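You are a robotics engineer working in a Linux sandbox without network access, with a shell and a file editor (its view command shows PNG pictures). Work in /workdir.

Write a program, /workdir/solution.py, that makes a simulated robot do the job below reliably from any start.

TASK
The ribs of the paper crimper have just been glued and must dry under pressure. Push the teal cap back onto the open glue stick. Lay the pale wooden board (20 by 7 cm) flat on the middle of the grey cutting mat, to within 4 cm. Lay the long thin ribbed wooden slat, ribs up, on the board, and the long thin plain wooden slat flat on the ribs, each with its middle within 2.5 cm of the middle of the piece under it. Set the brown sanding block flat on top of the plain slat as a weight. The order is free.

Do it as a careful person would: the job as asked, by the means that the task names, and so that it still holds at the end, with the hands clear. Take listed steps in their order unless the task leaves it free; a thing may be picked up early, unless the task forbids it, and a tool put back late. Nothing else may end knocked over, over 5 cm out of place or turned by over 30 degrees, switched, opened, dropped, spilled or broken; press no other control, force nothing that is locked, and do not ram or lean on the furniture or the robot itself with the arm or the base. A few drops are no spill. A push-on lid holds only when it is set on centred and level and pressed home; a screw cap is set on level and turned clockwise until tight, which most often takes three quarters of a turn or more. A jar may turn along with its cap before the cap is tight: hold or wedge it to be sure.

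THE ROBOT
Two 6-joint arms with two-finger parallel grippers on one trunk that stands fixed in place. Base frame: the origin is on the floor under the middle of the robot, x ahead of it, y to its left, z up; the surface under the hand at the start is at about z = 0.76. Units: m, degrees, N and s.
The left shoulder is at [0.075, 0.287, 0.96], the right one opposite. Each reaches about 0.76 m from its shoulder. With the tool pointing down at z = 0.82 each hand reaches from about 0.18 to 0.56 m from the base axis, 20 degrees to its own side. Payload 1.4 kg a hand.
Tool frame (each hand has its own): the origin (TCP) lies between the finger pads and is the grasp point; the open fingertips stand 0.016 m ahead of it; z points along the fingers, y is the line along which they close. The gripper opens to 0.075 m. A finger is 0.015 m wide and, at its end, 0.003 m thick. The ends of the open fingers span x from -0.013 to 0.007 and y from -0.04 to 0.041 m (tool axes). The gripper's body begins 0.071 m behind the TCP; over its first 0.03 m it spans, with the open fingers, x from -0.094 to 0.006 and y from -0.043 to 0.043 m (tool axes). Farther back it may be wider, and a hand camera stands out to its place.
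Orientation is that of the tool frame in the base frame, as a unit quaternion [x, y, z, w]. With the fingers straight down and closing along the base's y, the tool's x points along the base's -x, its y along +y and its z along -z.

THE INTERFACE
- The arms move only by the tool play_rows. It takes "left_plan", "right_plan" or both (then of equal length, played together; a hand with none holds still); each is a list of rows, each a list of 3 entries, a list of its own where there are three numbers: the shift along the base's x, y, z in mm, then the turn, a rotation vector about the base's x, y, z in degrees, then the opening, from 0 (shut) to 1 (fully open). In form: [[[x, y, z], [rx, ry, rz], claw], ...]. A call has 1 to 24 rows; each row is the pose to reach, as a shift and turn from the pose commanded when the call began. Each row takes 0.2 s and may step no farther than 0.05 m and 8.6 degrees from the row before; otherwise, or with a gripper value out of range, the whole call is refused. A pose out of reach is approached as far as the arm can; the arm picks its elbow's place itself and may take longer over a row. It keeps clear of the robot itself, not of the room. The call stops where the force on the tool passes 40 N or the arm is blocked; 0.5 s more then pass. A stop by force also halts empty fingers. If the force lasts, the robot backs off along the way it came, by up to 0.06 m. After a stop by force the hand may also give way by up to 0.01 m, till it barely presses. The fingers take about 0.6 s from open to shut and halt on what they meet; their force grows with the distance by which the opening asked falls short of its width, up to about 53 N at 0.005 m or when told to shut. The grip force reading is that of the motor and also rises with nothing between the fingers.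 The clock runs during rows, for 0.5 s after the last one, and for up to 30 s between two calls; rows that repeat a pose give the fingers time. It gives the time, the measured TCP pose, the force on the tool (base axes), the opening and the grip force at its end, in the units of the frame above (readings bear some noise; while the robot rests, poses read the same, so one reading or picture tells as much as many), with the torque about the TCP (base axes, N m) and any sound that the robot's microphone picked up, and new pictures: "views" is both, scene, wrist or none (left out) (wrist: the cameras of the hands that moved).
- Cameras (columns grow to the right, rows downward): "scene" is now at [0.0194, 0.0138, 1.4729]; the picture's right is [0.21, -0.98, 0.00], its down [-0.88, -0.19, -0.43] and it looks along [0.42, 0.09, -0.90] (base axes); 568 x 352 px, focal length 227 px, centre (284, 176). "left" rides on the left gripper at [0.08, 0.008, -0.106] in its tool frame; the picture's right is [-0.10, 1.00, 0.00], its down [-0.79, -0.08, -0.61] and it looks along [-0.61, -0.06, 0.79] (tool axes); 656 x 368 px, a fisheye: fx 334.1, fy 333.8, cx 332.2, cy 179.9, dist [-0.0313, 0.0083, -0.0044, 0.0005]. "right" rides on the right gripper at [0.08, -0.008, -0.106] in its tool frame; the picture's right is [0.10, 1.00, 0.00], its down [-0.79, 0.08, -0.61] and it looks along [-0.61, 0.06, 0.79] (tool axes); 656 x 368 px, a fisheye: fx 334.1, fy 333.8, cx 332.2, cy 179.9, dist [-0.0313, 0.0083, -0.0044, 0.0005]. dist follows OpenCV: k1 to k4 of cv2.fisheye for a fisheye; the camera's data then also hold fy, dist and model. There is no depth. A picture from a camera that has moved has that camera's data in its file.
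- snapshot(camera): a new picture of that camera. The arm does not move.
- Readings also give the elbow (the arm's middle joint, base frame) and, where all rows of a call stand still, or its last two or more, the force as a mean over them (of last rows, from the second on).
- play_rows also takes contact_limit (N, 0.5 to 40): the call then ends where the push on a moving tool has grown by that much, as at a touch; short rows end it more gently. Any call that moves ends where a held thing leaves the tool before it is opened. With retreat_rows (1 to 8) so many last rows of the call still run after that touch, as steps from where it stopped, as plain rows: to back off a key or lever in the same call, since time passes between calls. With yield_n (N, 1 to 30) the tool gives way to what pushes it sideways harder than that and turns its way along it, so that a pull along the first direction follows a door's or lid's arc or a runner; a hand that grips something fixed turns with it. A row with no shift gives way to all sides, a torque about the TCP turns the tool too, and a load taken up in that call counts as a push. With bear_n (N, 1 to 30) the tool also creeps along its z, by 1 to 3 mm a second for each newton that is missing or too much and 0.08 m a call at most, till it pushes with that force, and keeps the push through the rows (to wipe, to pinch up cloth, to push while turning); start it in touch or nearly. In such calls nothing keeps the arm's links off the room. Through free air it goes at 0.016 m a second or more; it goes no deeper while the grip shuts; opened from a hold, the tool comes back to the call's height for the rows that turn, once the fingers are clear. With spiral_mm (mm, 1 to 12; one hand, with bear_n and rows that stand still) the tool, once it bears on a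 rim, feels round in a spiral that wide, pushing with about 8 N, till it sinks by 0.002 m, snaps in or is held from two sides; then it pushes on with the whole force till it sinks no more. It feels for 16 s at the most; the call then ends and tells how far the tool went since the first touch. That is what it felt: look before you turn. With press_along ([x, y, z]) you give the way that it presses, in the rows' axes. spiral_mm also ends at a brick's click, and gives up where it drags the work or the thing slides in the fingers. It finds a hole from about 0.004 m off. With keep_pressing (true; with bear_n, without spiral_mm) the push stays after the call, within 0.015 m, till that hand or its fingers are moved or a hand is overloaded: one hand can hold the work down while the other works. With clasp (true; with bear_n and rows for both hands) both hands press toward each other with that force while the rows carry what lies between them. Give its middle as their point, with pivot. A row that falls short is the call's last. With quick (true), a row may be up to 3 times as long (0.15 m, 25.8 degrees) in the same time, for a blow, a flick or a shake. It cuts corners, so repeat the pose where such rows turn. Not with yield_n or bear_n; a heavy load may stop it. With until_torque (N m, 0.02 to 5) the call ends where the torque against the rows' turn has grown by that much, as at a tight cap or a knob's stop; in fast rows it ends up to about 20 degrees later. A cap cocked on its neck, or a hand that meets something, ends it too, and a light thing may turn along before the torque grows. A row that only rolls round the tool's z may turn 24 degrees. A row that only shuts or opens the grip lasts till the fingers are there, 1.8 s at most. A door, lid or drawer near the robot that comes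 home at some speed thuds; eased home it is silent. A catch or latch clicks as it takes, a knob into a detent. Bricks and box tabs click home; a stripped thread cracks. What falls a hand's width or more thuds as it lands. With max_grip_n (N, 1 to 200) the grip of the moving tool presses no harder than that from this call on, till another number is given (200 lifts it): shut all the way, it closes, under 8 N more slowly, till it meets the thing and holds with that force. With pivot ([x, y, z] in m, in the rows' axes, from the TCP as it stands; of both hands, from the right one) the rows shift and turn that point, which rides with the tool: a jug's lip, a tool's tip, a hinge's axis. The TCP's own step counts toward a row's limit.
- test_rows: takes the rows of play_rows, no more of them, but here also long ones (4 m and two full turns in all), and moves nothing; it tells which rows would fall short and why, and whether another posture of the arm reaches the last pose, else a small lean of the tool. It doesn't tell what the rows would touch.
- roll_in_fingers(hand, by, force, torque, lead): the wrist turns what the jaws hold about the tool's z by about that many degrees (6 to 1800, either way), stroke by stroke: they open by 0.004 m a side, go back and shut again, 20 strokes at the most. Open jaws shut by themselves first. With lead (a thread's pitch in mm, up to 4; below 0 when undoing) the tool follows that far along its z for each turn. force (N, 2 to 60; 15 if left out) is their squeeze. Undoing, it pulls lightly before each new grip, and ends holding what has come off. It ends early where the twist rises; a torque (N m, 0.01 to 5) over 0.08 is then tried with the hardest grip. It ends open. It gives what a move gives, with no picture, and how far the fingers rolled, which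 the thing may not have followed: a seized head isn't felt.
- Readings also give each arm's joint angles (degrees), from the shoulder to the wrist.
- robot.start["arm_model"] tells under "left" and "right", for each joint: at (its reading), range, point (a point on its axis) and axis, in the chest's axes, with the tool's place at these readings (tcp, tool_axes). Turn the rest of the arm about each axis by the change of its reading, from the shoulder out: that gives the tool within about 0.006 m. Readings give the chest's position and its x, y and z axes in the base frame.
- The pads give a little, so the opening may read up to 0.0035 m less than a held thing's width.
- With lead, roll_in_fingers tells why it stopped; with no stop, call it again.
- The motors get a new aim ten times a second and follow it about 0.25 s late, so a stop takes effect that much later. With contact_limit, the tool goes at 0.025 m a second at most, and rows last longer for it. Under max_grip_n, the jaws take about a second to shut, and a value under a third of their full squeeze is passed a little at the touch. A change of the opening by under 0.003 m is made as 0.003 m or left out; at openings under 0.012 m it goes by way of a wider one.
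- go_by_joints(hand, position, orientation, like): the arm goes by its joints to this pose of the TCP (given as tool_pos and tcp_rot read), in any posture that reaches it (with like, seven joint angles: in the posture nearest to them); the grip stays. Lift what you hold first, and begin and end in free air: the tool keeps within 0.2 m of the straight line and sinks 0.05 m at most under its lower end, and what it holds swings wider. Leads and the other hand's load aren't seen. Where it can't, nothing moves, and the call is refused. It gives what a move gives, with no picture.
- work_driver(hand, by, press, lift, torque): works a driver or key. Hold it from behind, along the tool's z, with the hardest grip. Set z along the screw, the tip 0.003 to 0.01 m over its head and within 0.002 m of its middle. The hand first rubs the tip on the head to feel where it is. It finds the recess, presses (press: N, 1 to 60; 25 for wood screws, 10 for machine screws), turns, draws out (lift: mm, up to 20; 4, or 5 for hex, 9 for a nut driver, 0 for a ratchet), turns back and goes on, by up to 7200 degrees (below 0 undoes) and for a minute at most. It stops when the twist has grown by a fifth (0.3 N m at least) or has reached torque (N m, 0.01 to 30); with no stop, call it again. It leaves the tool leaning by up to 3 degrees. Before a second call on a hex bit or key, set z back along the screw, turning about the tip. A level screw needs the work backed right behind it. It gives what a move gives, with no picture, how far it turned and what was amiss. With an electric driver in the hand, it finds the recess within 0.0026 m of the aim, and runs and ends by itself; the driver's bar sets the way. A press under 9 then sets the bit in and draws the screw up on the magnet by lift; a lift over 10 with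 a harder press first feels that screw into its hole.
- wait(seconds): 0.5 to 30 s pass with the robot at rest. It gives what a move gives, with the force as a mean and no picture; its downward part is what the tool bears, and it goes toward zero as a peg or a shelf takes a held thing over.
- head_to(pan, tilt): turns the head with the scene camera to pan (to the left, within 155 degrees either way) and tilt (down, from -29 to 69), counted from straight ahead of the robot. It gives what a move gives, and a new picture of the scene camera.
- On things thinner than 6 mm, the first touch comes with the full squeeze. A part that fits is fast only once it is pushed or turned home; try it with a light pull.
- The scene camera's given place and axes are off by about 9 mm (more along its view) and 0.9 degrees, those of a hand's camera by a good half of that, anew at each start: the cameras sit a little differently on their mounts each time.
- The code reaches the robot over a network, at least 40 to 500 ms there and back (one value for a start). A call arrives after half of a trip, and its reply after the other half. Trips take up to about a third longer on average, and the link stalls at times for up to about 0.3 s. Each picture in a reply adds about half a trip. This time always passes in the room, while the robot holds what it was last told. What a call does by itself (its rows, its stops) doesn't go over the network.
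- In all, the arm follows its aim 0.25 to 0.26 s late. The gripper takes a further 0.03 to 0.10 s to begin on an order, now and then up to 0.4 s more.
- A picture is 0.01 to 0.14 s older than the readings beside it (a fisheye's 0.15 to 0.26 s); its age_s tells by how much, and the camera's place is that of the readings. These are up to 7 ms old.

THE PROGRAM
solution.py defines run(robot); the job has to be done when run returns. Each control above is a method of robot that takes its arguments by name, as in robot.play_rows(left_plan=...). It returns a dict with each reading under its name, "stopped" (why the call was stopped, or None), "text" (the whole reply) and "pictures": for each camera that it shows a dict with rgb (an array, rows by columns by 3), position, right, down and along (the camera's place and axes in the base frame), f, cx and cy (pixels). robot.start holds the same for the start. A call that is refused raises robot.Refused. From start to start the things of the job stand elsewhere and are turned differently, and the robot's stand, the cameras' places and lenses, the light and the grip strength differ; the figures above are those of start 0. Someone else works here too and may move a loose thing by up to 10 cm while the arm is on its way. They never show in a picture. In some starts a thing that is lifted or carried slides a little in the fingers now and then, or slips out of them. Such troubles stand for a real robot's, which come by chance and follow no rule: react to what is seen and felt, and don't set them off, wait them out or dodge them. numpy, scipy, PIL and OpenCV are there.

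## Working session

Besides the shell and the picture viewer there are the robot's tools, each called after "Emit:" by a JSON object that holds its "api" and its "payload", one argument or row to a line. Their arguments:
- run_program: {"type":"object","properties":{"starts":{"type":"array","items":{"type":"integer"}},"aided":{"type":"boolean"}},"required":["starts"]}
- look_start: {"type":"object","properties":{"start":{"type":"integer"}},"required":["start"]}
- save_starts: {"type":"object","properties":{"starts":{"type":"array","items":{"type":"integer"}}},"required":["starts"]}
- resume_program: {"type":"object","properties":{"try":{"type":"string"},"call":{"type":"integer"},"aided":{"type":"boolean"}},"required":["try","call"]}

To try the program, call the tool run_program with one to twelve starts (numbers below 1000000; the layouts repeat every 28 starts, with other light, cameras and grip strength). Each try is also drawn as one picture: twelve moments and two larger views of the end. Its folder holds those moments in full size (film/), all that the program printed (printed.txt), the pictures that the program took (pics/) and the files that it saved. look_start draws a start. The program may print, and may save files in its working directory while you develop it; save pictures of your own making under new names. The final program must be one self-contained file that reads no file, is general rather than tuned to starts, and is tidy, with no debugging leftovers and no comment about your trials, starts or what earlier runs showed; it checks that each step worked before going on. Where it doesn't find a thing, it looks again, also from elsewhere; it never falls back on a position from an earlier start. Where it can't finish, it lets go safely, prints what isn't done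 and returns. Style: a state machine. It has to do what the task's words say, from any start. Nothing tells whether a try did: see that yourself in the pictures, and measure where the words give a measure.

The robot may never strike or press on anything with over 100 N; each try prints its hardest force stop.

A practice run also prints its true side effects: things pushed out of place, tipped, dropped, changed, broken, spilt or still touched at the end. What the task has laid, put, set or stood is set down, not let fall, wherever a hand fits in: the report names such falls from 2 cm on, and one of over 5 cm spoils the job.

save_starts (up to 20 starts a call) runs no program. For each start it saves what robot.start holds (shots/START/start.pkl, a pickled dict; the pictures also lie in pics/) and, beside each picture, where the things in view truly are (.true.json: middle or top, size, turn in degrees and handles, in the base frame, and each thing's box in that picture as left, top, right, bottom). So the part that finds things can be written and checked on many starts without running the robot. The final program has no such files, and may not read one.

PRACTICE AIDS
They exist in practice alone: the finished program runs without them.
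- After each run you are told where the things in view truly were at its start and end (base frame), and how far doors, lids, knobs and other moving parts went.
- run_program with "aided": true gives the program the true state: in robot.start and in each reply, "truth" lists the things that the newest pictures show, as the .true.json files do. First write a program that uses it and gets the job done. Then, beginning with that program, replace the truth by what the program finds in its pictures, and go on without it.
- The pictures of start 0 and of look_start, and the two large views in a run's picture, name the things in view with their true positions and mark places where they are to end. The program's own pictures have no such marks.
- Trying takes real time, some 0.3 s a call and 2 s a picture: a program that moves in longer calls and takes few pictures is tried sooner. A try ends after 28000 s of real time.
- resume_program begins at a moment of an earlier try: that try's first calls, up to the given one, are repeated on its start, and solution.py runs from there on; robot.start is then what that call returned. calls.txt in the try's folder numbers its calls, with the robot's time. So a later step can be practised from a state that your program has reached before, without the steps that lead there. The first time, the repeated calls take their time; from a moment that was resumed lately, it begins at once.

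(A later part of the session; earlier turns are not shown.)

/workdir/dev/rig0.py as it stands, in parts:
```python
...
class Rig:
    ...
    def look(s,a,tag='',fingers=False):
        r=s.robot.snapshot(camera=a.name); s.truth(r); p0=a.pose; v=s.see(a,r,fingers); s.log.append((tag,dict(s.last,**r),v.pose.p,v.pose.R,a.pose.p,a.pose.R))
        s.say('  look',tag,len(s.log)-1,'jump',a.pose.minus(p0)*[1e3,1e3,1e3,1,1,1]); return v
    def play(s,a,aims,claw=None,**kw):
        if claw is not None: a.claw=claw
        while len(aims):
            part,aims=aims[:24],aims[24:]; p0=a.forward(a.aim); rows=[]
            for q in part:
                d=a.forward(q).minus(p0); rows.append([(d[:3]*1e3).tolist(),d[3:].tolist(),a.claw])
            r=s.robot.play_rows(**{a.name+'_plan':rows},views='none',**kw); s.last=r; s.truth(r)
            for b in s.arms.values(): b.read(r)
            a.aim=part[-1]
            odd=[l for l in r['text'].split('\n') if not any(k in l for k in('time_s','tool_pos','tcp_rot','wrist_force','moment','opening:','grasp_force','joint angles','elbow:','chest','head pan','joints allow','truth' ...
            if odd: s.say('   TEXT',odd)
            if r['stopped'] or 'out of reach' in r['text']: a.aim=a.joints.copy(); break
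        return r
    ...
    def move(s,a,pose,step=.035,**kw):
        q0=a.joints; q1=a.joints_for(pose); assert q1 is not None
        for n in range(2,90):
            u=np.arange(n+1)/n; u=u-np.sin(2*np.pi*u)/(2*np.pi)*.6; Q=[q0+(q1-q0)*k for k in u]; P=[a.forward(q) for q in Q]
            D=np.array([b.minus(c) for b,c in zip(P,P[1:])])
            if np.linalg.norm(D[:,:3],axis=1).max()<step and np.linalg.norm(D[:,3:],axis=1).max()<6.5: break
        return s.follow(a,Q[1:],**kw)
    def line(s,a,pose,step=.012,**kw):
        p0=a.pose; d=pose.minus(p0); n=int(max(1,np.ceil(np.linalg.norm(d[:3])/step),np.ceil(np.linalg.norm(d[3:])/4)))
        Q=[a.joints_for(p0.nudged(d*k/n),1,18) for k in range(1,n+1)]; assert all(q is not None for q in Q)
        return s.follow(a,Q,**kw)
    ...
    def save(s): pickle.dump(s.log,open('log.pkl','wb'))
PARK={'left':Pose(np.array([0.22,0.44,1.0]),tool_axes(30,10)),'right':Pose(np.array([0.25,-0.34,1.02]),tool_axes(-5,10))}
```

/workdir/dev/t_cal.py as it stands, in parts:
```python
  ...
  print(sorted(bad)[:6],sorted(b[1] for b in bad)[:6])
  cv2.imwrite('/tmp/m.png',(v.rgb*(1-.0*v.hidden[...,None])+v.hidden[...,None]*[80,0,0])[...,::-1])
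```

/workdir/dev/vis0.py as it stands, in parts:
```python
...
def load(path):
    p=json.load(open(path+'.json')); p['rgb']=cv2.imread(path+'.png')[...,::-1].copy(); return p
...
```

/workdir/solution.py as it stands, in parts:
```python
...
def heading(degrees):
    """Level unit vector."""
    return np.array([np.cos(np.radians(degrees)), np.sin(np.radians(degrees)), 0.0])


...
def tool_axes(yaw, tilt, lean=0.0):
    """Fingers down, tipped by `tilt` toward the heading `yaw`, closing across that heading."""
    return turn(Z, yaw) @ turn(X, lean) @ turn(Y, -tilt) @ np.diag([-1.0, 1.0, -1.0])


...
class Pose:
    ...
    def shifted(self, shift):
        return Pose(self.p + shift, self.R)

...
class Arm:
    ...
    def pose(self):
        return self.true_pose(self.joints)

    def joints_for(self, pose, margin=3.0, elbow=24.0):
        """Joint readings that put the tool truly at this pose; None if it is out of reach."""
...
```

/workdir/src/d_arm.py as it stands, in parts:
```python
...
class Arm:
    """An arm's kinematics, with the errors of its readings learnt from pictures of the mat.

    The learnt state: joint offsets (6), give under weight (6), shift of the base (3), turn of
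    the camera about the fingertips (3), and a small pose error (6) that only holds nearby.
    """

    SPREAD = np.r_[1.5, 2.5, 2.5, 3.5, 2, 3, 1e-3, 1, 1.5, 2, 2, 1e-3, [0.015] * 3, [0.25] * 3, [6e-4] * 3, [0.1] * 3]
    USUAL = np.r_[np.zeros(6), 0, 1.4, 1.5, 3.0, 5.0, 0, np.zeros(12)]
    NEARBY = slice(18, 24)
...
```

```bash
cd /workdir; d=$(ls -d runs/* | tail -1); echo $d; cat $d/out.txt
```

```text
runs/005_start1
  look capfar 1 jump [-0.76  -2.891  0.417 -0.153  0.196 -0.102]
  look capnear 2 jump [ 0.224  0.717 -0.555  0.077  0.011  0.045]
    settle 0 [-0.357 -2.239  1.24  -0.218  0.194  0.197]
    settle 1 [ 0.47   1.726  0.958  0.231 -0.232  0.082]
    settle 2 [-0.243 -1.24   0.618 -0.132  0.121 -0.319]
    settle 3 [-0.64  -0.077 -0.576 -0.064 -0.121  0.075]
    settle 4 [-0.442 -1.053  0.119 -0.151  0.103 -0.064]
    settle 5 [ 2.44   2.021  1.004  0.388 -0.276 -0.019]
at cap [ 0.332 -0.021  0.786] [-0.496 -0.355 -1.205  0.149 -0.01  -0.184] F [0.  0.9 2.3] op 0.045 t 19.0
  look around 3 jump [-0.136  1.287 -0.739  0.005 -0.001  0.09 ]
    settle 0 [ 0.632 -0.932  1.945 -0.154  0.011  0.094]
    settle 1 [ 1.017  1.953  0.883  0.311 -0.409 -0.123]
    settle 2 [-0.364 -1.1    0.353 -0.178  0.126 -0.151]
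    settle 3 [ 0.114  1.475 -0.506  0.256 -0.069  0.163]
    settle 4 [-0.093 -1.698 -0.841 -0.139  0.012 -0.003]
    settle 5 [-1.048  0.438  1.205 -0.211  0.228 -0.244]
   TEXT ['left_mean force: [1.78, 0.7, 0.91]', 'right_mean force: [-1.1, -0.77, 1.21]']
  grip 0 -> 0.025 22.3
  look held 4 jump [-0.149  0.204 -0.302  0.009  0.023  0.056]
    TRUE glue stick cap [0.332, -0.023, 0.774] -45.0 0 [0.762, 0.786]
  look lifted 5 jump [-0.34  -1.108 -0.09  -0.023  0.043 -0.09 ]
    TRUE glue stick cap [0.329, -0.025, 0.878] -45.0 1 [0.866, 0.89]
[ 0.329 -0.025  0.878]
  look over0 6 jump [-1.298 -0.797  1.178  0.093 -0.047 -0.11 ]
    settle 0 [-0.163  0.142  0.565 -0.008 -0.29  -0.357]
  look over 7 jump [-0.284  0.192  0.624  0.005 -0.078  0.028]
    settle 0 [ 0.121 -0.05  -0.06  -0.013 -0.212 -0.385]
    TRUE glue stick cap [0.392, 0.072, 0.871] -42.0 0 [0.859, 0.883]
    TRUE glue stick [0.392, 0.072, 0.806] -90.0 0 [0.762, 0.851]
  look down1 8 jump [-0.553  0.269 -0.472  0.003  0.057  0.018]
down [0.393 0.074 0.876] [ 0.806  1.013 -0.786  0.176 -0.024  0.285] F [3.  4.2 1.3] op 0.025 t 35.9
    TRUE glue stick cap [0.393, 0.074, 0.865] -42.0 0 [0.853, 0.877]
    TRUE glue stick [0.392, 0.072, 0.806] -90.0 0 [0.762, 0.851]
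  look down2 9 jump [-0.071  0.069  0.135 -0.013 -0.011  0.016]
down [0.393 0.073 0.871] [ 0.67   0.482 -1.039 -0.075 -0.009 -0.014] F [-5.4 -5.  -1.6] op 0.025 t 37.3
    TRUE glue stick cap [0.393, 0.073, 0.86] -42.0 0 [0.848, 0.872]
    TRUE glue stick [0.392, 0.072, 0.806] -90.0 0 [0.762, 0.851]
  look down3 10 jump [ 0.291 -0.284 -0.157 -0.009  0.039 -0.012]
down [0.393 0.074 0.868] [ 0.67   1.474  0.97   0.023 -0.185  0.012] F [4.5 3.1 1. ] op 0.025 t 38.8
    TRUE glue stick cap [0.393, 0.074, 0.857] -43.0 0 [0.845, 0.869]
    TRUE glue stick [0.392, 0.072, 0.807] -90.0 0 [0.762, 0.851]
  look down4 11 jump [ 0.159 -0.182 -0.108  0.005  0.019 -0.024]
down [0.393 0.074 0.866] [ 0.534  1.487  4.257  0.029 -0.168 -0.011] F [3.8 3.7 2.4] op 0.025 t 40.3
    TRUE glue stick cap [0.393, 0.074, 0.855] -43.0 0 [0.843, 0.867]
    TRUE glue stick [0.392, 0.072, 0.806] -90.0 0 [0.762, 0.851]
  look down5 12 jump [ 0.051  0.004  0.138 -0.01  -0.019  0.006]
down [0.393 0.074 0.866] [ 0.668  1.072  9.223  0.584 -0.538 -0.105] F [4.8 4.5 4.8] op 0.025 t 41.8
    TRUE glue stick cap [0.393, 0.074, 0.855] -43.0 1 [0.843, 0.867]
    TRUE glue stick [0.392, 0.072, 0.806] -90.0 0 [0.762, 0.851]
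  look down6 13 jump [ 0.087 -0.038  0.16   0.018 -0.035 -0.023]
down [0.393 0.074 0.866] [ 0.756  1.436 14.08   0.59  -0.578 -0.025] F [2.1 1.8 3.6] op 0.025 t 43.2
    TRUE glue stick cap [0.393, 0.074, 0.855] -43.0 1 [0.843, 0.867]
    TRUE glue stick [0.392, 0.073, 0.806] -90.0 0 [0.762, 0.851]
  look down7 14 jump [-0.045  0.17   0.239  0.011 -0.027  0.011]
down [0.393 0.074 0.866] [ 1.093  1.398 18.872  0.863 -0.852 -0.122] F [3.8 4.7 5.6] op 0.025 t 44.7
    TRUE glue stick cap [0.393, 0.074, 0.855] -43.0 1 [0.843, 0.867]
    TRUE glue stick [0.392, 0.073, 0.806] -90.0 0 [0.762, 0.851]
  look down8 15 jump [ 0.146 -0.132  0.236  0.01  -0.035 -0.013]
down [0.393 0.075 0.866] [ 0.93   1.95  23.868  1.08  -1.05  -0.088] F [4.8 5.1 7.8] op 0.025 t 46.3
    TRUE glue stick cap [0.394, 0.074, 0.855] -43.0 1 [0.843, 0.867]
    TRUE glue stick [0.392, 0.073, 0.806] -90.0 0 [0.762, 0.851]
  look down9 16 jump [ 0.07  -0.12   0.179  0.004 -0.015 -0.011]
down [0.393 0.075 0.866] [ 1.181  2.218 28.791  1.333 -1.316 -0.106] F [4.  3.7 9.9] op 0.025 t 47.8
    TRUE glue stick cap [0.394, 0.075, 0.855] -43.0 2 [0.843, 0.867]
    TRUE glue stick [0.392, 0.073, 0.806] -90.0 0 [0.762, 0.851]
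  look press10 17 jump [ 0.07  -0.032  0.35   0.012 -0.042  0.01 ]
press [0.394 0.075 0.866] [ 1.436  2.484 33.591  1.558 -1.505 -0.2  ] F [ 1.4  0.6 10.2] op 0.025 t 49.3
    TRUE glue stick cap [0.394, 0.075, 0.855] -43.0 2 [0.843, 0.867]
    TRUE glue stick [0.393, 0.073, 0.806] -90.0 0 [0.762, 0.851]
  look press11 18 jump [ 0.029 -0.105  0.309  0.006 -0.041 -0.03 ]
press [0.394 0.075 0.866] [ 1.929  2.865 38.502  1.957 -1.859 -0.08 ] F [ 3.6  2.5 12.1] op 0.025 t 50.8
    TRUE glue stick cap [0.395, 0.075, 0.855] -43.0 1 [0.843, 0.867]
    TRUE glue stick [0.393, 0.074, 0.806] -90.0 1 [0.762, 0.851]
  look press12 19 jump [ 0.105 -0.033  0.193  0.03  -0.021 -0.014]
press [0.395 0.076 0.865] [ 2.417  3.729 43.246  2.134 -2.183 -0.112] F [ 1.9  2.6 14. ] op 0.025 t 52.3
    TRUE glue stick cap [0.395, 0.076, 0.855] -43.0 0 [0.843, 0.867]
    TRUE glue stick [0.393, 0.074, 0.806] -90.0 1 [0.762, 0.851]
  look press13 20 jump [-0.061  0.048  0.297  0.026 -0.027  0.001]
press [0.397 0.078 0.865] [ 4.594  5.873 47.792  2.825 -2.768 -0.175] F [-0.9 -0.5 13. ] op 0.025 t 53.8
    TRUE glue stick cap [0.397, 0.078, 0.855] -43.0 3 [0.842, 0.867]
    TRUE glue stick [0.394, 0.075, 0.807] -90.0 2 [0.762, 0.852]
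relaxed [0.397 0.077 0.869] [ 0.394 -1.492  4.552  0.165 -0.039 -0.095] F [0.4 0.8 0.4] op 0.025 t 55.5
  look pull 21 jump [-0.587  0.07  -0.994 -0.01   0.154  0.008]
    TRUE glue stick cap [0.395, 0.076, 0.872] -43.0 4 [0.859, 0.885]
    TRUE glue stick [0.394, 0.075, 0.806] -90.0 0 [0.762, 0.851]
  look moved 22 jump [ 0.042 -0.554 -0.377 -0.084  0.072  0.01 ]
    TRUE glue stick cap [0.296, 0.056, 0.87] -43.0 4 [0.857, 0.883]
    TRUE glue stick [0.394, 0.075, 0.806] -90.0 0 [0.762, 0.851]
   TEXT ['left_mean force: [1.11, 0.52, 0.45]', 'right_mean force: [0.06, -0.23, 1.19]']
  grip 0.05 -> 0.0499 0.1
  look end 23 jump [-0.303  0.131 -0.112 -0.05  -0.009  0.024]
    TRUE glue stick cap [0.292, 0.053, 0.775] -43.0 0 [0.763, 0.787]
    TRUE glue stick [0.394, 0.075, 0.806] -90.0 0 [0.762, 0.851]
```

```bash
cd /workdir; cat > dev/show.py <<'E'
import sys,pickle,cv2,numpy as np
# show.py run cols scale crop(x0,y0,x1,y1|-) idx...
L=pickle.load(open(f'/workdir/runs/{sys.argv[1]}/log.pkl','rb')); cols=int(sys.argv[2]); sc=float(sys.argv[3]); ims=[]
for k in sys.argv[5:]:
    e=L[int(k)]; im=list(e[1]['pictures'].values())[0]['rgb']
    if isinstance(im,bytes): im=cv2.imdecode(np.frombuffer(im,np.uint8),1)
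    big=np.zeros((368,656,3),np.uint8); big[:im.shape[0],:im.shape[1]]=im; im=big
    if sys.argv[4]!='-': x0,y0,x1,y1=map(int,sys.argv[4].split(',')); im=im[y0:y1,x0:x1]
    im=cv2.resize(im,None,fx=sc,fy=sc,interpolation=cv2.INTER_CUBIC if sc>1 else cv2.INTER_AREA); cv2.putText(im,f'{k} {e[0]}',(4,14),0,.5,(255,0,0),1); ims.append(im)
while len(ims)%cols: ims.append(ims[0]*0)
cv2.imwrite('/tmp/m.png',np.vstack([np.hstack(ims[i:i+cols]) for i in range(0,len(ims),cols)])[...,::-1])
E
python3 dev/show.py 005_start1 4 2.4 235,20,435,230 3 4 6 7 9 11 19 21
```

```text
(no output)
```

View /tmp/m.png

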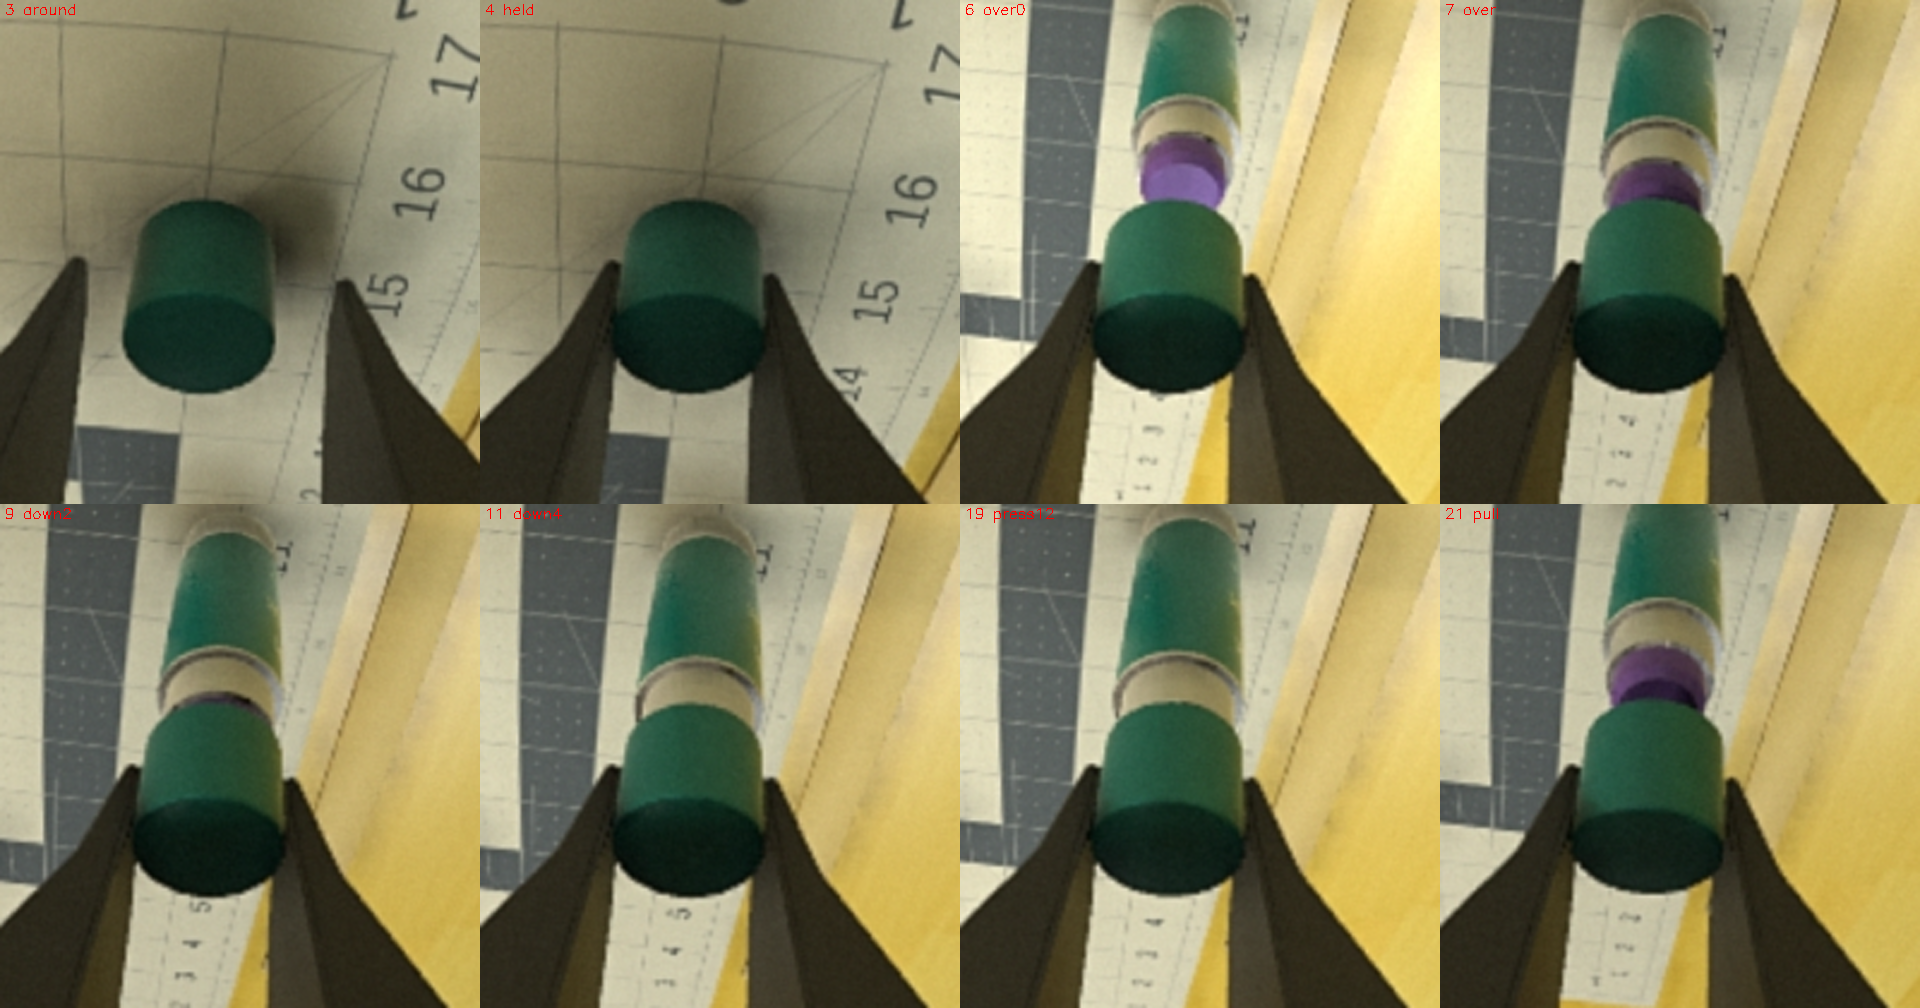

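```bash
cd /workdir; sed -i "s/'joints allow','truth'/'joints allow','truth','mean force'/" dev/rig0.py; cat > dev/e4.py <<'E'
def run(robot):
    g=Rig(robot); L,R=g.arms['left'],g.arms['right']; g.say0=g.say
    try:
        g.move(L,PARK['left']); a=R
        P=Pose(np.array([.41,-.03,.87]),tool_axes(40,14))
        g.move(a,P.shifted(.04*Z)); g.look(a,'a',True); g.line(a,P); g.look(a,'b',True)
        g.say=lambda *x:None
        for j in (0,4,3):
            o=[];prev=a.joints.copy(); p0=a.pose; jump=np.zeros(3)
            for d in [.2]*5+[-.2]*8+[.2]*6:
                e=np.zeros(6); e[j]=d*(.5 if j==0 else 1); g.play(a,[a.aim+e*u for u in(.33,.66,1,1)]); p1=a.pose; 
                if j!=3: g.look(a)
                jump+=a.pose.p-p1.p
                o.append('%+.2f/%+.2f%s'%((a.aim-a.joints)[j],(a.joints-prev)[j],'' if j==3 else '[%+.1f]'%(jump@heading(130)*1e3))); 
                other=np.delete(a.joints-prev,j); prev=a.joints.copy()
                if abs(other).max()>.08: o[-1]+='*%.2f'%abs(other).max()
            g.say0('joint',j,'lag/moved',' '.join(o))
        for per,n in((.0005,8),(.001,4),(.002,2)):
            g.line(a,P.shifted(.04*Z)); g.line(a,P.shifted(.025*Z),step=.003); t=a.pose; q0=a.joints_for(t); o=[]
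            for k in range(1,7):
                tt=t.shifted(-.004*k*Z); q=a.joints_for(tt); g.play(a,[a.aim+(q-q0)*(i+1)/n for i in range(n)]); q0=q
                d=(a.pose.p-tt.p)*1e3; o.append('(%.1f %.1f %.1f)'%(d@heading(40),d@heading(130),d[2]))
            g.say0('descent',per,' '.join(o),a.aim-a.joints)
    finally: g.save()
E
cat src/[a-d]_*.py dev/rig0.py dev/e4.py > solution.py
```

```text
(no output)
```

Emit:
{"api": "run_program", "payload": {
  "starts": [1],
  "aided": true
}}

```text
start 1: the program ran to its end; ended at 143 s after 124 calls; force stops 0; side effects: none; picture: runs/006_start1/film.png
truly, at the start (base frame, m): glue stick middle [0.392, 0.072, 0.806], turned -90.0 degrees; scrap board middle [0.482, -0.166, 0.768], turned 35.0 degrees; cutting mat top [0.517, 0.019, 0.762], turned -45.0 degrees; three-rib crimper slat middle [0.731, -0.16, 0.762], turned 45.0 degrees; spare slat middle [0.385, 0.142, 0.762], turned 45.0 degrees; sanding block middle [0.598, 0.078, 0.777], turned 16.0 degrees; glue stick cap middle [0.332, -0.021, 0.774], turned -45.0 degrees; cutting mat middle [0.517, 0.019, 0.761], turned -45.0 degrees
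truly, at the end (base frame, m): glue stick middle [0.392, 0.072, 0.806], turned -90.0 degrees; scrap board middle [0.482, -0.166, 0.768], turned 35.0 degrees; cutting mat top [0.517, 0.019, 0.762], turned -45.0 degrees; three-rib crimper slat middle [0.731, -0.16, 0.762], turned 45.0 degrees; spare slat middle [0.385, 0.142, 0.762], turned 45.0 degrees; sanding block middle [0.598, 0.078, 0.777], turned 16.0 degrees; glue stick cap middle [0.332, -0.021, 0.774], turned -45.0 degrees; cutting mat middle [0.517, 0.019, 0.761], turned -45.0 degrees
```

```bash
cd /workdir; d=$(ls -d runs/* | tail -1); echo $d; cat $d/out.txt
```

```text
runs/006_start1
  look a 1 jump [-1.26  -0.83   1.315  0.025  0.223 -0.137]
  look b 2 jump [ 0.148  0.28  -0.233  0.082  0.113  0.051]
joint 0 lag/moved +0.23/-0.03[-0.1]*0.12 +0.25/+0.08[-0.1] +0.28/+0.07[-0.2]*0.19 +0.20/+0.18[-0.2]*0.17 +0.21/+0.09[-0.2]*0.30 +0.13/-0.02[-0.2]*0.10 +0.08/-0.05[-0.1] +0.04/-0.06[+0.1]*0.09 -0.12/+0.06[+0.2]*0.12 -0.07/-0.16[+0.5]*0.11 -0.11/-0.05[+0.7] -0.23/+0.02[+0.9] -0.26/-0.07[+1.1]*0.11 -0.25/+0.09[+1.2]*0.22 -0.15/-0.00[+1.2]*0.15 -0.06/+0.01[+1.2]*0.31 +0.02/+0.02[+1.2] +0.08/+0.05[+1.0]*0.11 +0.09/+0.08[+0.8]
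joint 4 lag/moved +0.30/-0.02[-0.0]*0.13 +0.30/+0.20[-0.1]*0.21 +0.52/-0.02[-0.1] +0.26/+0.45[-0.2]*0.17 +0.44/+0.03[-0.1]*0.19 +0.27/-0.03[-0.2]*0.19 +0.07/+0.00[-0.2] -0.17/+0.04[-0.3]*0.18 -0.11/-0.26[-0.3]*0.12 -0.31/-0.01[-0.4]*0.14 +0.01/-0.52[-0.4]*0.10 -0.21/+0.02[-0.6]*0.10 -0.50/+0.09[-0.7] -0.30/-0.01[-0.7] -0.00/-0.09[-0.7]*0.14 +0.20/+0.00[-0.6]*0.10 +0.14/+0.25[-0.4] +0.34/+0.00[-0.3] +0.56/-0.02[-0.1]*0.08
joint 3 lag/moved +0.11/+0.04*0.13 +0.41/-0.10*0.14 +0.63/-0.02*0.54 +0.24/+0.59 +0.41/+0.03*0.14 +0.24/-0.03*0.14 +0.04/+0.00 -0.17/+0.00*0.13 -0.13/-0.24*0.09 -0.18/-0.15*0.16 -0.24/-0.13*0.17 -0.45/+0.01 -0.27/-0.38*0.20 -0.06/-0.01*0.11 +0.44/-0.30*0.62 +0.25/+0.39*0.26 +0.45/+0.00*0.15 +0.63/+0.02*0.24 +0.81/+0.02*0.15
descent 0.0005 (-0.9 0.2 0.0) (0.3 -0.5 2.8) (0.8 -0.4 3.6) (-0.7 -0.6 1.3) (-1.2 -0.2 2.2) (-0.0 -0.3 2.7) [-0.029  0.92  -0.228  0.222  0.307  0.334]
descent 0.001 (-0.3 0.7 -0.1) (0.3 -0.2 -1.2) (-0.9 -0.3 -2.0) (-1.1 -0.5 -1.7) (0.0 -0.5 -1.5) (-1.5 -0.3 -3.1) [-0.028  0.81  -0.196  0.118  0.141 -0.008]
descent 0.002 (-0.3 0.7 0.5) (-0.5 1.0 0.7) (-1.4 0.4 0.6) (-0.9 0.3 1.0) (-1.3 0.8 1.0) (-1.5 -0.1 0.6) [ 0.068  0.918 -0.026 -0.068  0.119 -0.018]
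```

```bash
cd /workdir; ls; ls src dev runs; wc -l src/* dev/*; cat src/a_geometry.py src/b_camera.py
```

```text
dev
ik.py
kin.py
mont.py
pics
runs
shots
solution.py
src
start0
summ.py
dev:
an1.py
an2.py
an3.py
an4.py
an5.py
base0.py
base1.py
d1.pkl
e1.py
e2.py
e3.py
e4.py
fing0.py
pnp0.py
rig0.py
show.py
t_cal.py
vis0.py

runs:
003_start1
004_start21
004_start7
004_start9
005_start1
006_start1

src:
a_geometry.py
b_camera.py
c_mat.py
d_arm.py
     94 src/a_geometry.py
    152 src/b_camera.py
     96 src/c_mat.py
    186 src/d_arm.py
     15 dev/an1.py
     34 dev/an2.py
     27 dev/an3.py
     19 dev/an4.py
     14 dev/an5.py
     25 dev/base0.py
     69 dev/base1.py
   8192 dev/d1.pkl
     22 dev/e1.py
     31 dev/e2.py
     30 dev/e3.py
     24 dev/e4.py
     75 dev/fing0.py
    112 dev/pnp0.py
     62 dev/rig0.py
     11 dev/show.py
     27 dev/t_cal.py
     34 dev/vis0.py
   9351 total
import copy
import itertools
from dataclasses import dataclass

import cv2
import numpy as np
from scipy.spatial.transform import Rotation

X, Y, Z = np.eye(3)

# ---------------------------------------------------------------- geometry

def turn(axis, degrees):
    """Rotation matrix about a unit axis."""
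    x, y, z = axis
    c, s = np.cos(np.radians(degrees)), np.sin(np.radians(degrees))
    k = 1 - c
    return np.array([[c + x * x * k, x * y * k - z * s, x * z * k + y * s],
                     [y * x * k + z * s, c + y * y * k, y * z * k - x * s],
                     [z * x * k - y * s, z * y * k + x * s, c + z * z * k]])


def from_rotvec(degrees):
    angle = np.linalg.norm(degrees)
    return turn(np.asarray(degrees) / angle, angle) if angle > 0 else np.eye(3)


def to_rotvec(matrix):
    return np.degrees(Rotation.from_matrix(matrix).as_rotvec())


def heading(degrees):
    """Level unit vector."""
    return np.array([np.cos(np.radians(degrees)), np.sin(np.radians(degrees)), 0.0])


def bearing(vector):
    return np.degrees(np.arctan2(vector[1], vector[0]))


def wrap(degrees, period=360):
    return (degrees + period / 2) % period - period / 2


def unit(vectors):
    return vectors / (np.linalg.norm(vectors, axis=-1, keepdims=True) + 1e-12)


def tool_axes(yaw, tilt, lean=0.0):
    """Fingers down, tipped by `tilt` toward the heading `yaw`, closing across that heading."""
    return turn(Z, yaw) @ turn(X, lean) @ turn(Y, -tilt) @ np.diag([-1.0, 1.0, -1.0])


@dataclass
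class Pose:
    p: np.ndarray
    R: np.ndarray

    def __matmul__(self, other):
        return Pose(self.p + self.R @ other.p, self.R @ other.R)

    def inverse(self):
        return Pose(-self.R.T @ self.p, self.R.T)

    def apply(self, points):
        return np.asarray(points) @ self.R.T + self.p

    def shifted(self, shift):
        return Pose(self.p + shift, self.R)

    def nudged(self, step):
        """Moved by a shift (m) and a rotation vector (degrees) in the parent's axes."""
        return Pose(self.p + step[:3], from_rotvec(step[3:6]) @ self.R)

    def minus(self, other):
        return np.r_[self.p - other.p, to_rotvec(self.R @ other.R.T)]

    @property
    def yaw(self):
        return bearing(self.R[:, 0])


def level_pose(x, y, z, yaw):
    return Pose(np.array([x, y, z], float), turn(Z, yaw))


def jacobian(function, x, steps):
    value = function(x)
    columns = [(function(x + e) - value) / h for e, h in zip(np.diag(steps), steps)]
    return value, np.stack(columns, -1)


POSE_STEPS = np.array([1e-5] * 3 + [1e-3] * 3)

# ---------------------------------------------------------------- pictures

class View:
    """One picture with its lens and its camera's pose."""

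    def __init__(self, picture):
        axes = np.array([picture["right"], picture["down"], picture["along"]]).T
        self.pose = Pose(np.array(picture["position"], float), Rotation.from_matrix(axes).as_matrix())
        self.focal = np.array([picture["f"], picture.get("fy", picture["f"])], float)
        self.centre = np.array([picture["cx"], picture["cy"]], float) - 0.5
        self.fisheye = picture.get("dist")
        self.rgb = cv2.GaussianBlur(np.asarray(picture["rgb"], np.float32), (0, 0), 0.6)
        red, green, blue = cv2.split(self.rgb)
        self.light = (red + green + blue) / 3
        self.yellow = (red + green - 2 * blue) / (red + green + 20)
        self.hidden = np.zeros(self.light.shape, np.float32)

    def _distort(self, angle):
        k, square = self.fisheye, angle * angle
        return 1 + square * (k[0] + square * (k[1] + square * (k[2] + square * k[3])))

    def project(self, points, pose=None):
        pose = pose or self.pose
        local = (np.asarray(points) - pose.p) @ pose.R
        if self.fisheye is None:
            return local[..., :2] / np.maximum(local[..., 2:], 1e-3) * self.focal + self.centre
        radius = np.hypot(local[..., 0], local[..., 1]) + 1e-12
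        angle = np.minimum(np.arctan2(radius, local[..., 2]), 1.6)
        return local[..., :2] * (angle * self._distort(angle) / radius)[..., None] * self.focal + self.centre

    def rays(self, pixels):
        flat = (np.asarray(pixels, float) - self.centre) / self.focal
        if self.fisheye is None:
            return unit(np.concatenate([flat, np.ones_like(flat[..., :1])], -1)) @ self.pose.R.T
        radius = np.linalg.norm(flat, axis=-1, keepdims=True) + 1e-12
        angle = radius
        for _ in range(5):
            angle = radius / self._distort(angle)
        return np.concatenate([flat * np.sin(angle) / radius, np.cos(angle)], -1) @ self.pose.R.T

    def at_height(self, pixels, z):
        """Where the pixels' rays meet a level plane."""
        rays = self.rays(pixels)
        return self.pose.p + rays * ((z - self.pose.p[2]) / np.minimum(rays[..., 2:], -1e-3))

    def sample(self, image, pixels, outside=0.0):
        shape = pixels.shape[:-1]
        count = int(np.prod(shape))
        grid = np.zeros((max(1, -(-count // 1024)) * 1024, 2), np.float32)
        grid[:count] = pixels.reshape(-1, 2)
        values = cv2.remap(image, grid.reshape(-1, 1024, 2), None, cv2.INTER_LINEAR,
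                           borderMode=cv2.BORDER_CONSTANT, borderValue=(outside,) * 4)
        return values.reshape((-1,) + image.shape[2:])[:count].reshape(shape + image.shape[2:])

    def shows(self, pixels):
        return self.sample(self.hidden, pixels, outside=1.0) < 0.01

    def hide(self, outline, margin):
        """Marks the convex hull of these pixels as covered."""
        hull = cv2.convexHull(np.clip(outline, -3000, 3000).round().astype(np.int32))
        cv2.fillConvexPoly(self.hidden, hull, 1.0)
        cv2.polylines(self.hidden, [hull], True, 1.0, 2 * margin)


def plane_grid(frame, half_x, half_y, step):
    """Points of a frame's xy plane; columns run along its x, rows along its y."""
    xs, ys = (step * np.arange(-round(half / step), round(half / step) + 1) for half in (half_x, half_y))
    x, y = np.meshgrid(xs, ys)
    return frame.apply(np.stack([x, y, np.zeros_like(x)], -1))


def image_normals(view, points, tangents, outward, pose=None):
    """Pixels of points on an edge, its normals in the picture, and pixels per mm along them."""
    pixels = view.project(points, pose)
    along = unit(view.project(points + 1e-3 * tangents, pose) - pixels)
    normals = np.stack([-along[:, 1], along[:, 0]], 1)
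    scale = ((view.project(points + 1e-3 * outward, pose) - pixels) * normals).sum(1)
    return pixels, normals * np.where(scale < 0, -1, 1)[:, None], abs(scale)


class Profiles:
    """Short scan lines across expected edges."""

    STEP = 0.5
    SPAN = 4

    def __init__(self, view, pixels, normals, radius):
        self.view, self.pixels, self.normals = view, pixels, normals
        offsets = np.arange(-radius - self.SPAN * self.STEP, radius + (self.SPAN + 0.5) * self.STEP, self.STEP)
        self.offsets = offsets[self.SPAN:-self.SPAN]
        line = pixels[:, None] + offsets[:, None] * normals[:, None]
        sideways = np.stack([-normals[:, 1], normals[:, 0]], 1)[:, None]
        self.grid = np.stack([line + k * sideways for k in (-1.5, 0, 1.5)])
        shown = view.shows(line)
        self.shown = self.at(shown, -4) & self.at(shown, 0) & self.at(shown, 4)

    def read(self, image):
        return self.view.sample(image, self.grid).mean(0)

    def at(self, values, shift):
        return values[:, self.SPAN + shift:values.shape[1] - self.SPAN + shift]

    def rise(self, values):
        return (self.at(values, 4) + self.at(values, 2) - self.at(values, -2) - self.at(values, -4)) / 2

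    def dip(self, values):
        return np.minimum(self.at(values, 4), self.at(values, -4)) - self.at(values, 0)

    def peaks(self, response):
        """The best peak on each line; a response of 1 is the least that counts."""
        response = np.where(self.shown, response, 0)
        best = np.clip(response.argmax(1), 1, response.shape[1] - 2)
        before, top, after = (response[np.arange(len(best)), best + k] for k in (-1, 0, 1))
        found = (top > 1) & (top >= np.maximum(before, after)) & (np.minimum(before, after) > 0)
        fine = np.clip((before - after) / (2 * np.minimum(before - 2 * top + after, -1e-6)), -0.5, 0.5)
        return found, self.pixels + self.normals * (self.offsets[best] + self.STEP * fine)[:, None]


@dataclass
class Fit:
    x: np.ndarray
    information: np.ndarray
    agreeing: int
    expected: int

    @property
    def share(self):
        return self.agreeing / max(self.expected, 1)


def fit_edges(match, x, prior, steps, radii, noise=1.5):
    """Robust least squares on edges.

    match(x, radius) gives a function from x to the misses of the matched edge points in pixels,
    their weights, and how many points should have been matched. `prior` is the information
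    matrix that holds x near zero.
    """
    fit = Fit(x, np.zeros_like(prior), 0, 0)
    for radius in radii:
        misses, weights, expected = match(x, radius)
        if len(weights) < 4:
            return Fit(x, np.zeros_like(prior), 0, expected)
        miss, slope = jacobian(misses, x, steps)
        for cut in np.maximum(radius * np.array([1.5, 1.0, 0.7, 0.5]), 1.2):
            weight = weights * np.clip(1 - (miss / cut) ** 2, 0, 1) ** 2 / noise ** 2
            information = slope.T @ (slope * weight[:, None])
            step = -np.linalg.solve(information + prior, slope.T @ (weight * miss) + prior @ x)
            x, miss = x + step, miss + slope @ step
        fit = Fit(x, information, int((abs(miss) < 1.0).sum()), expected)
    return fit
```

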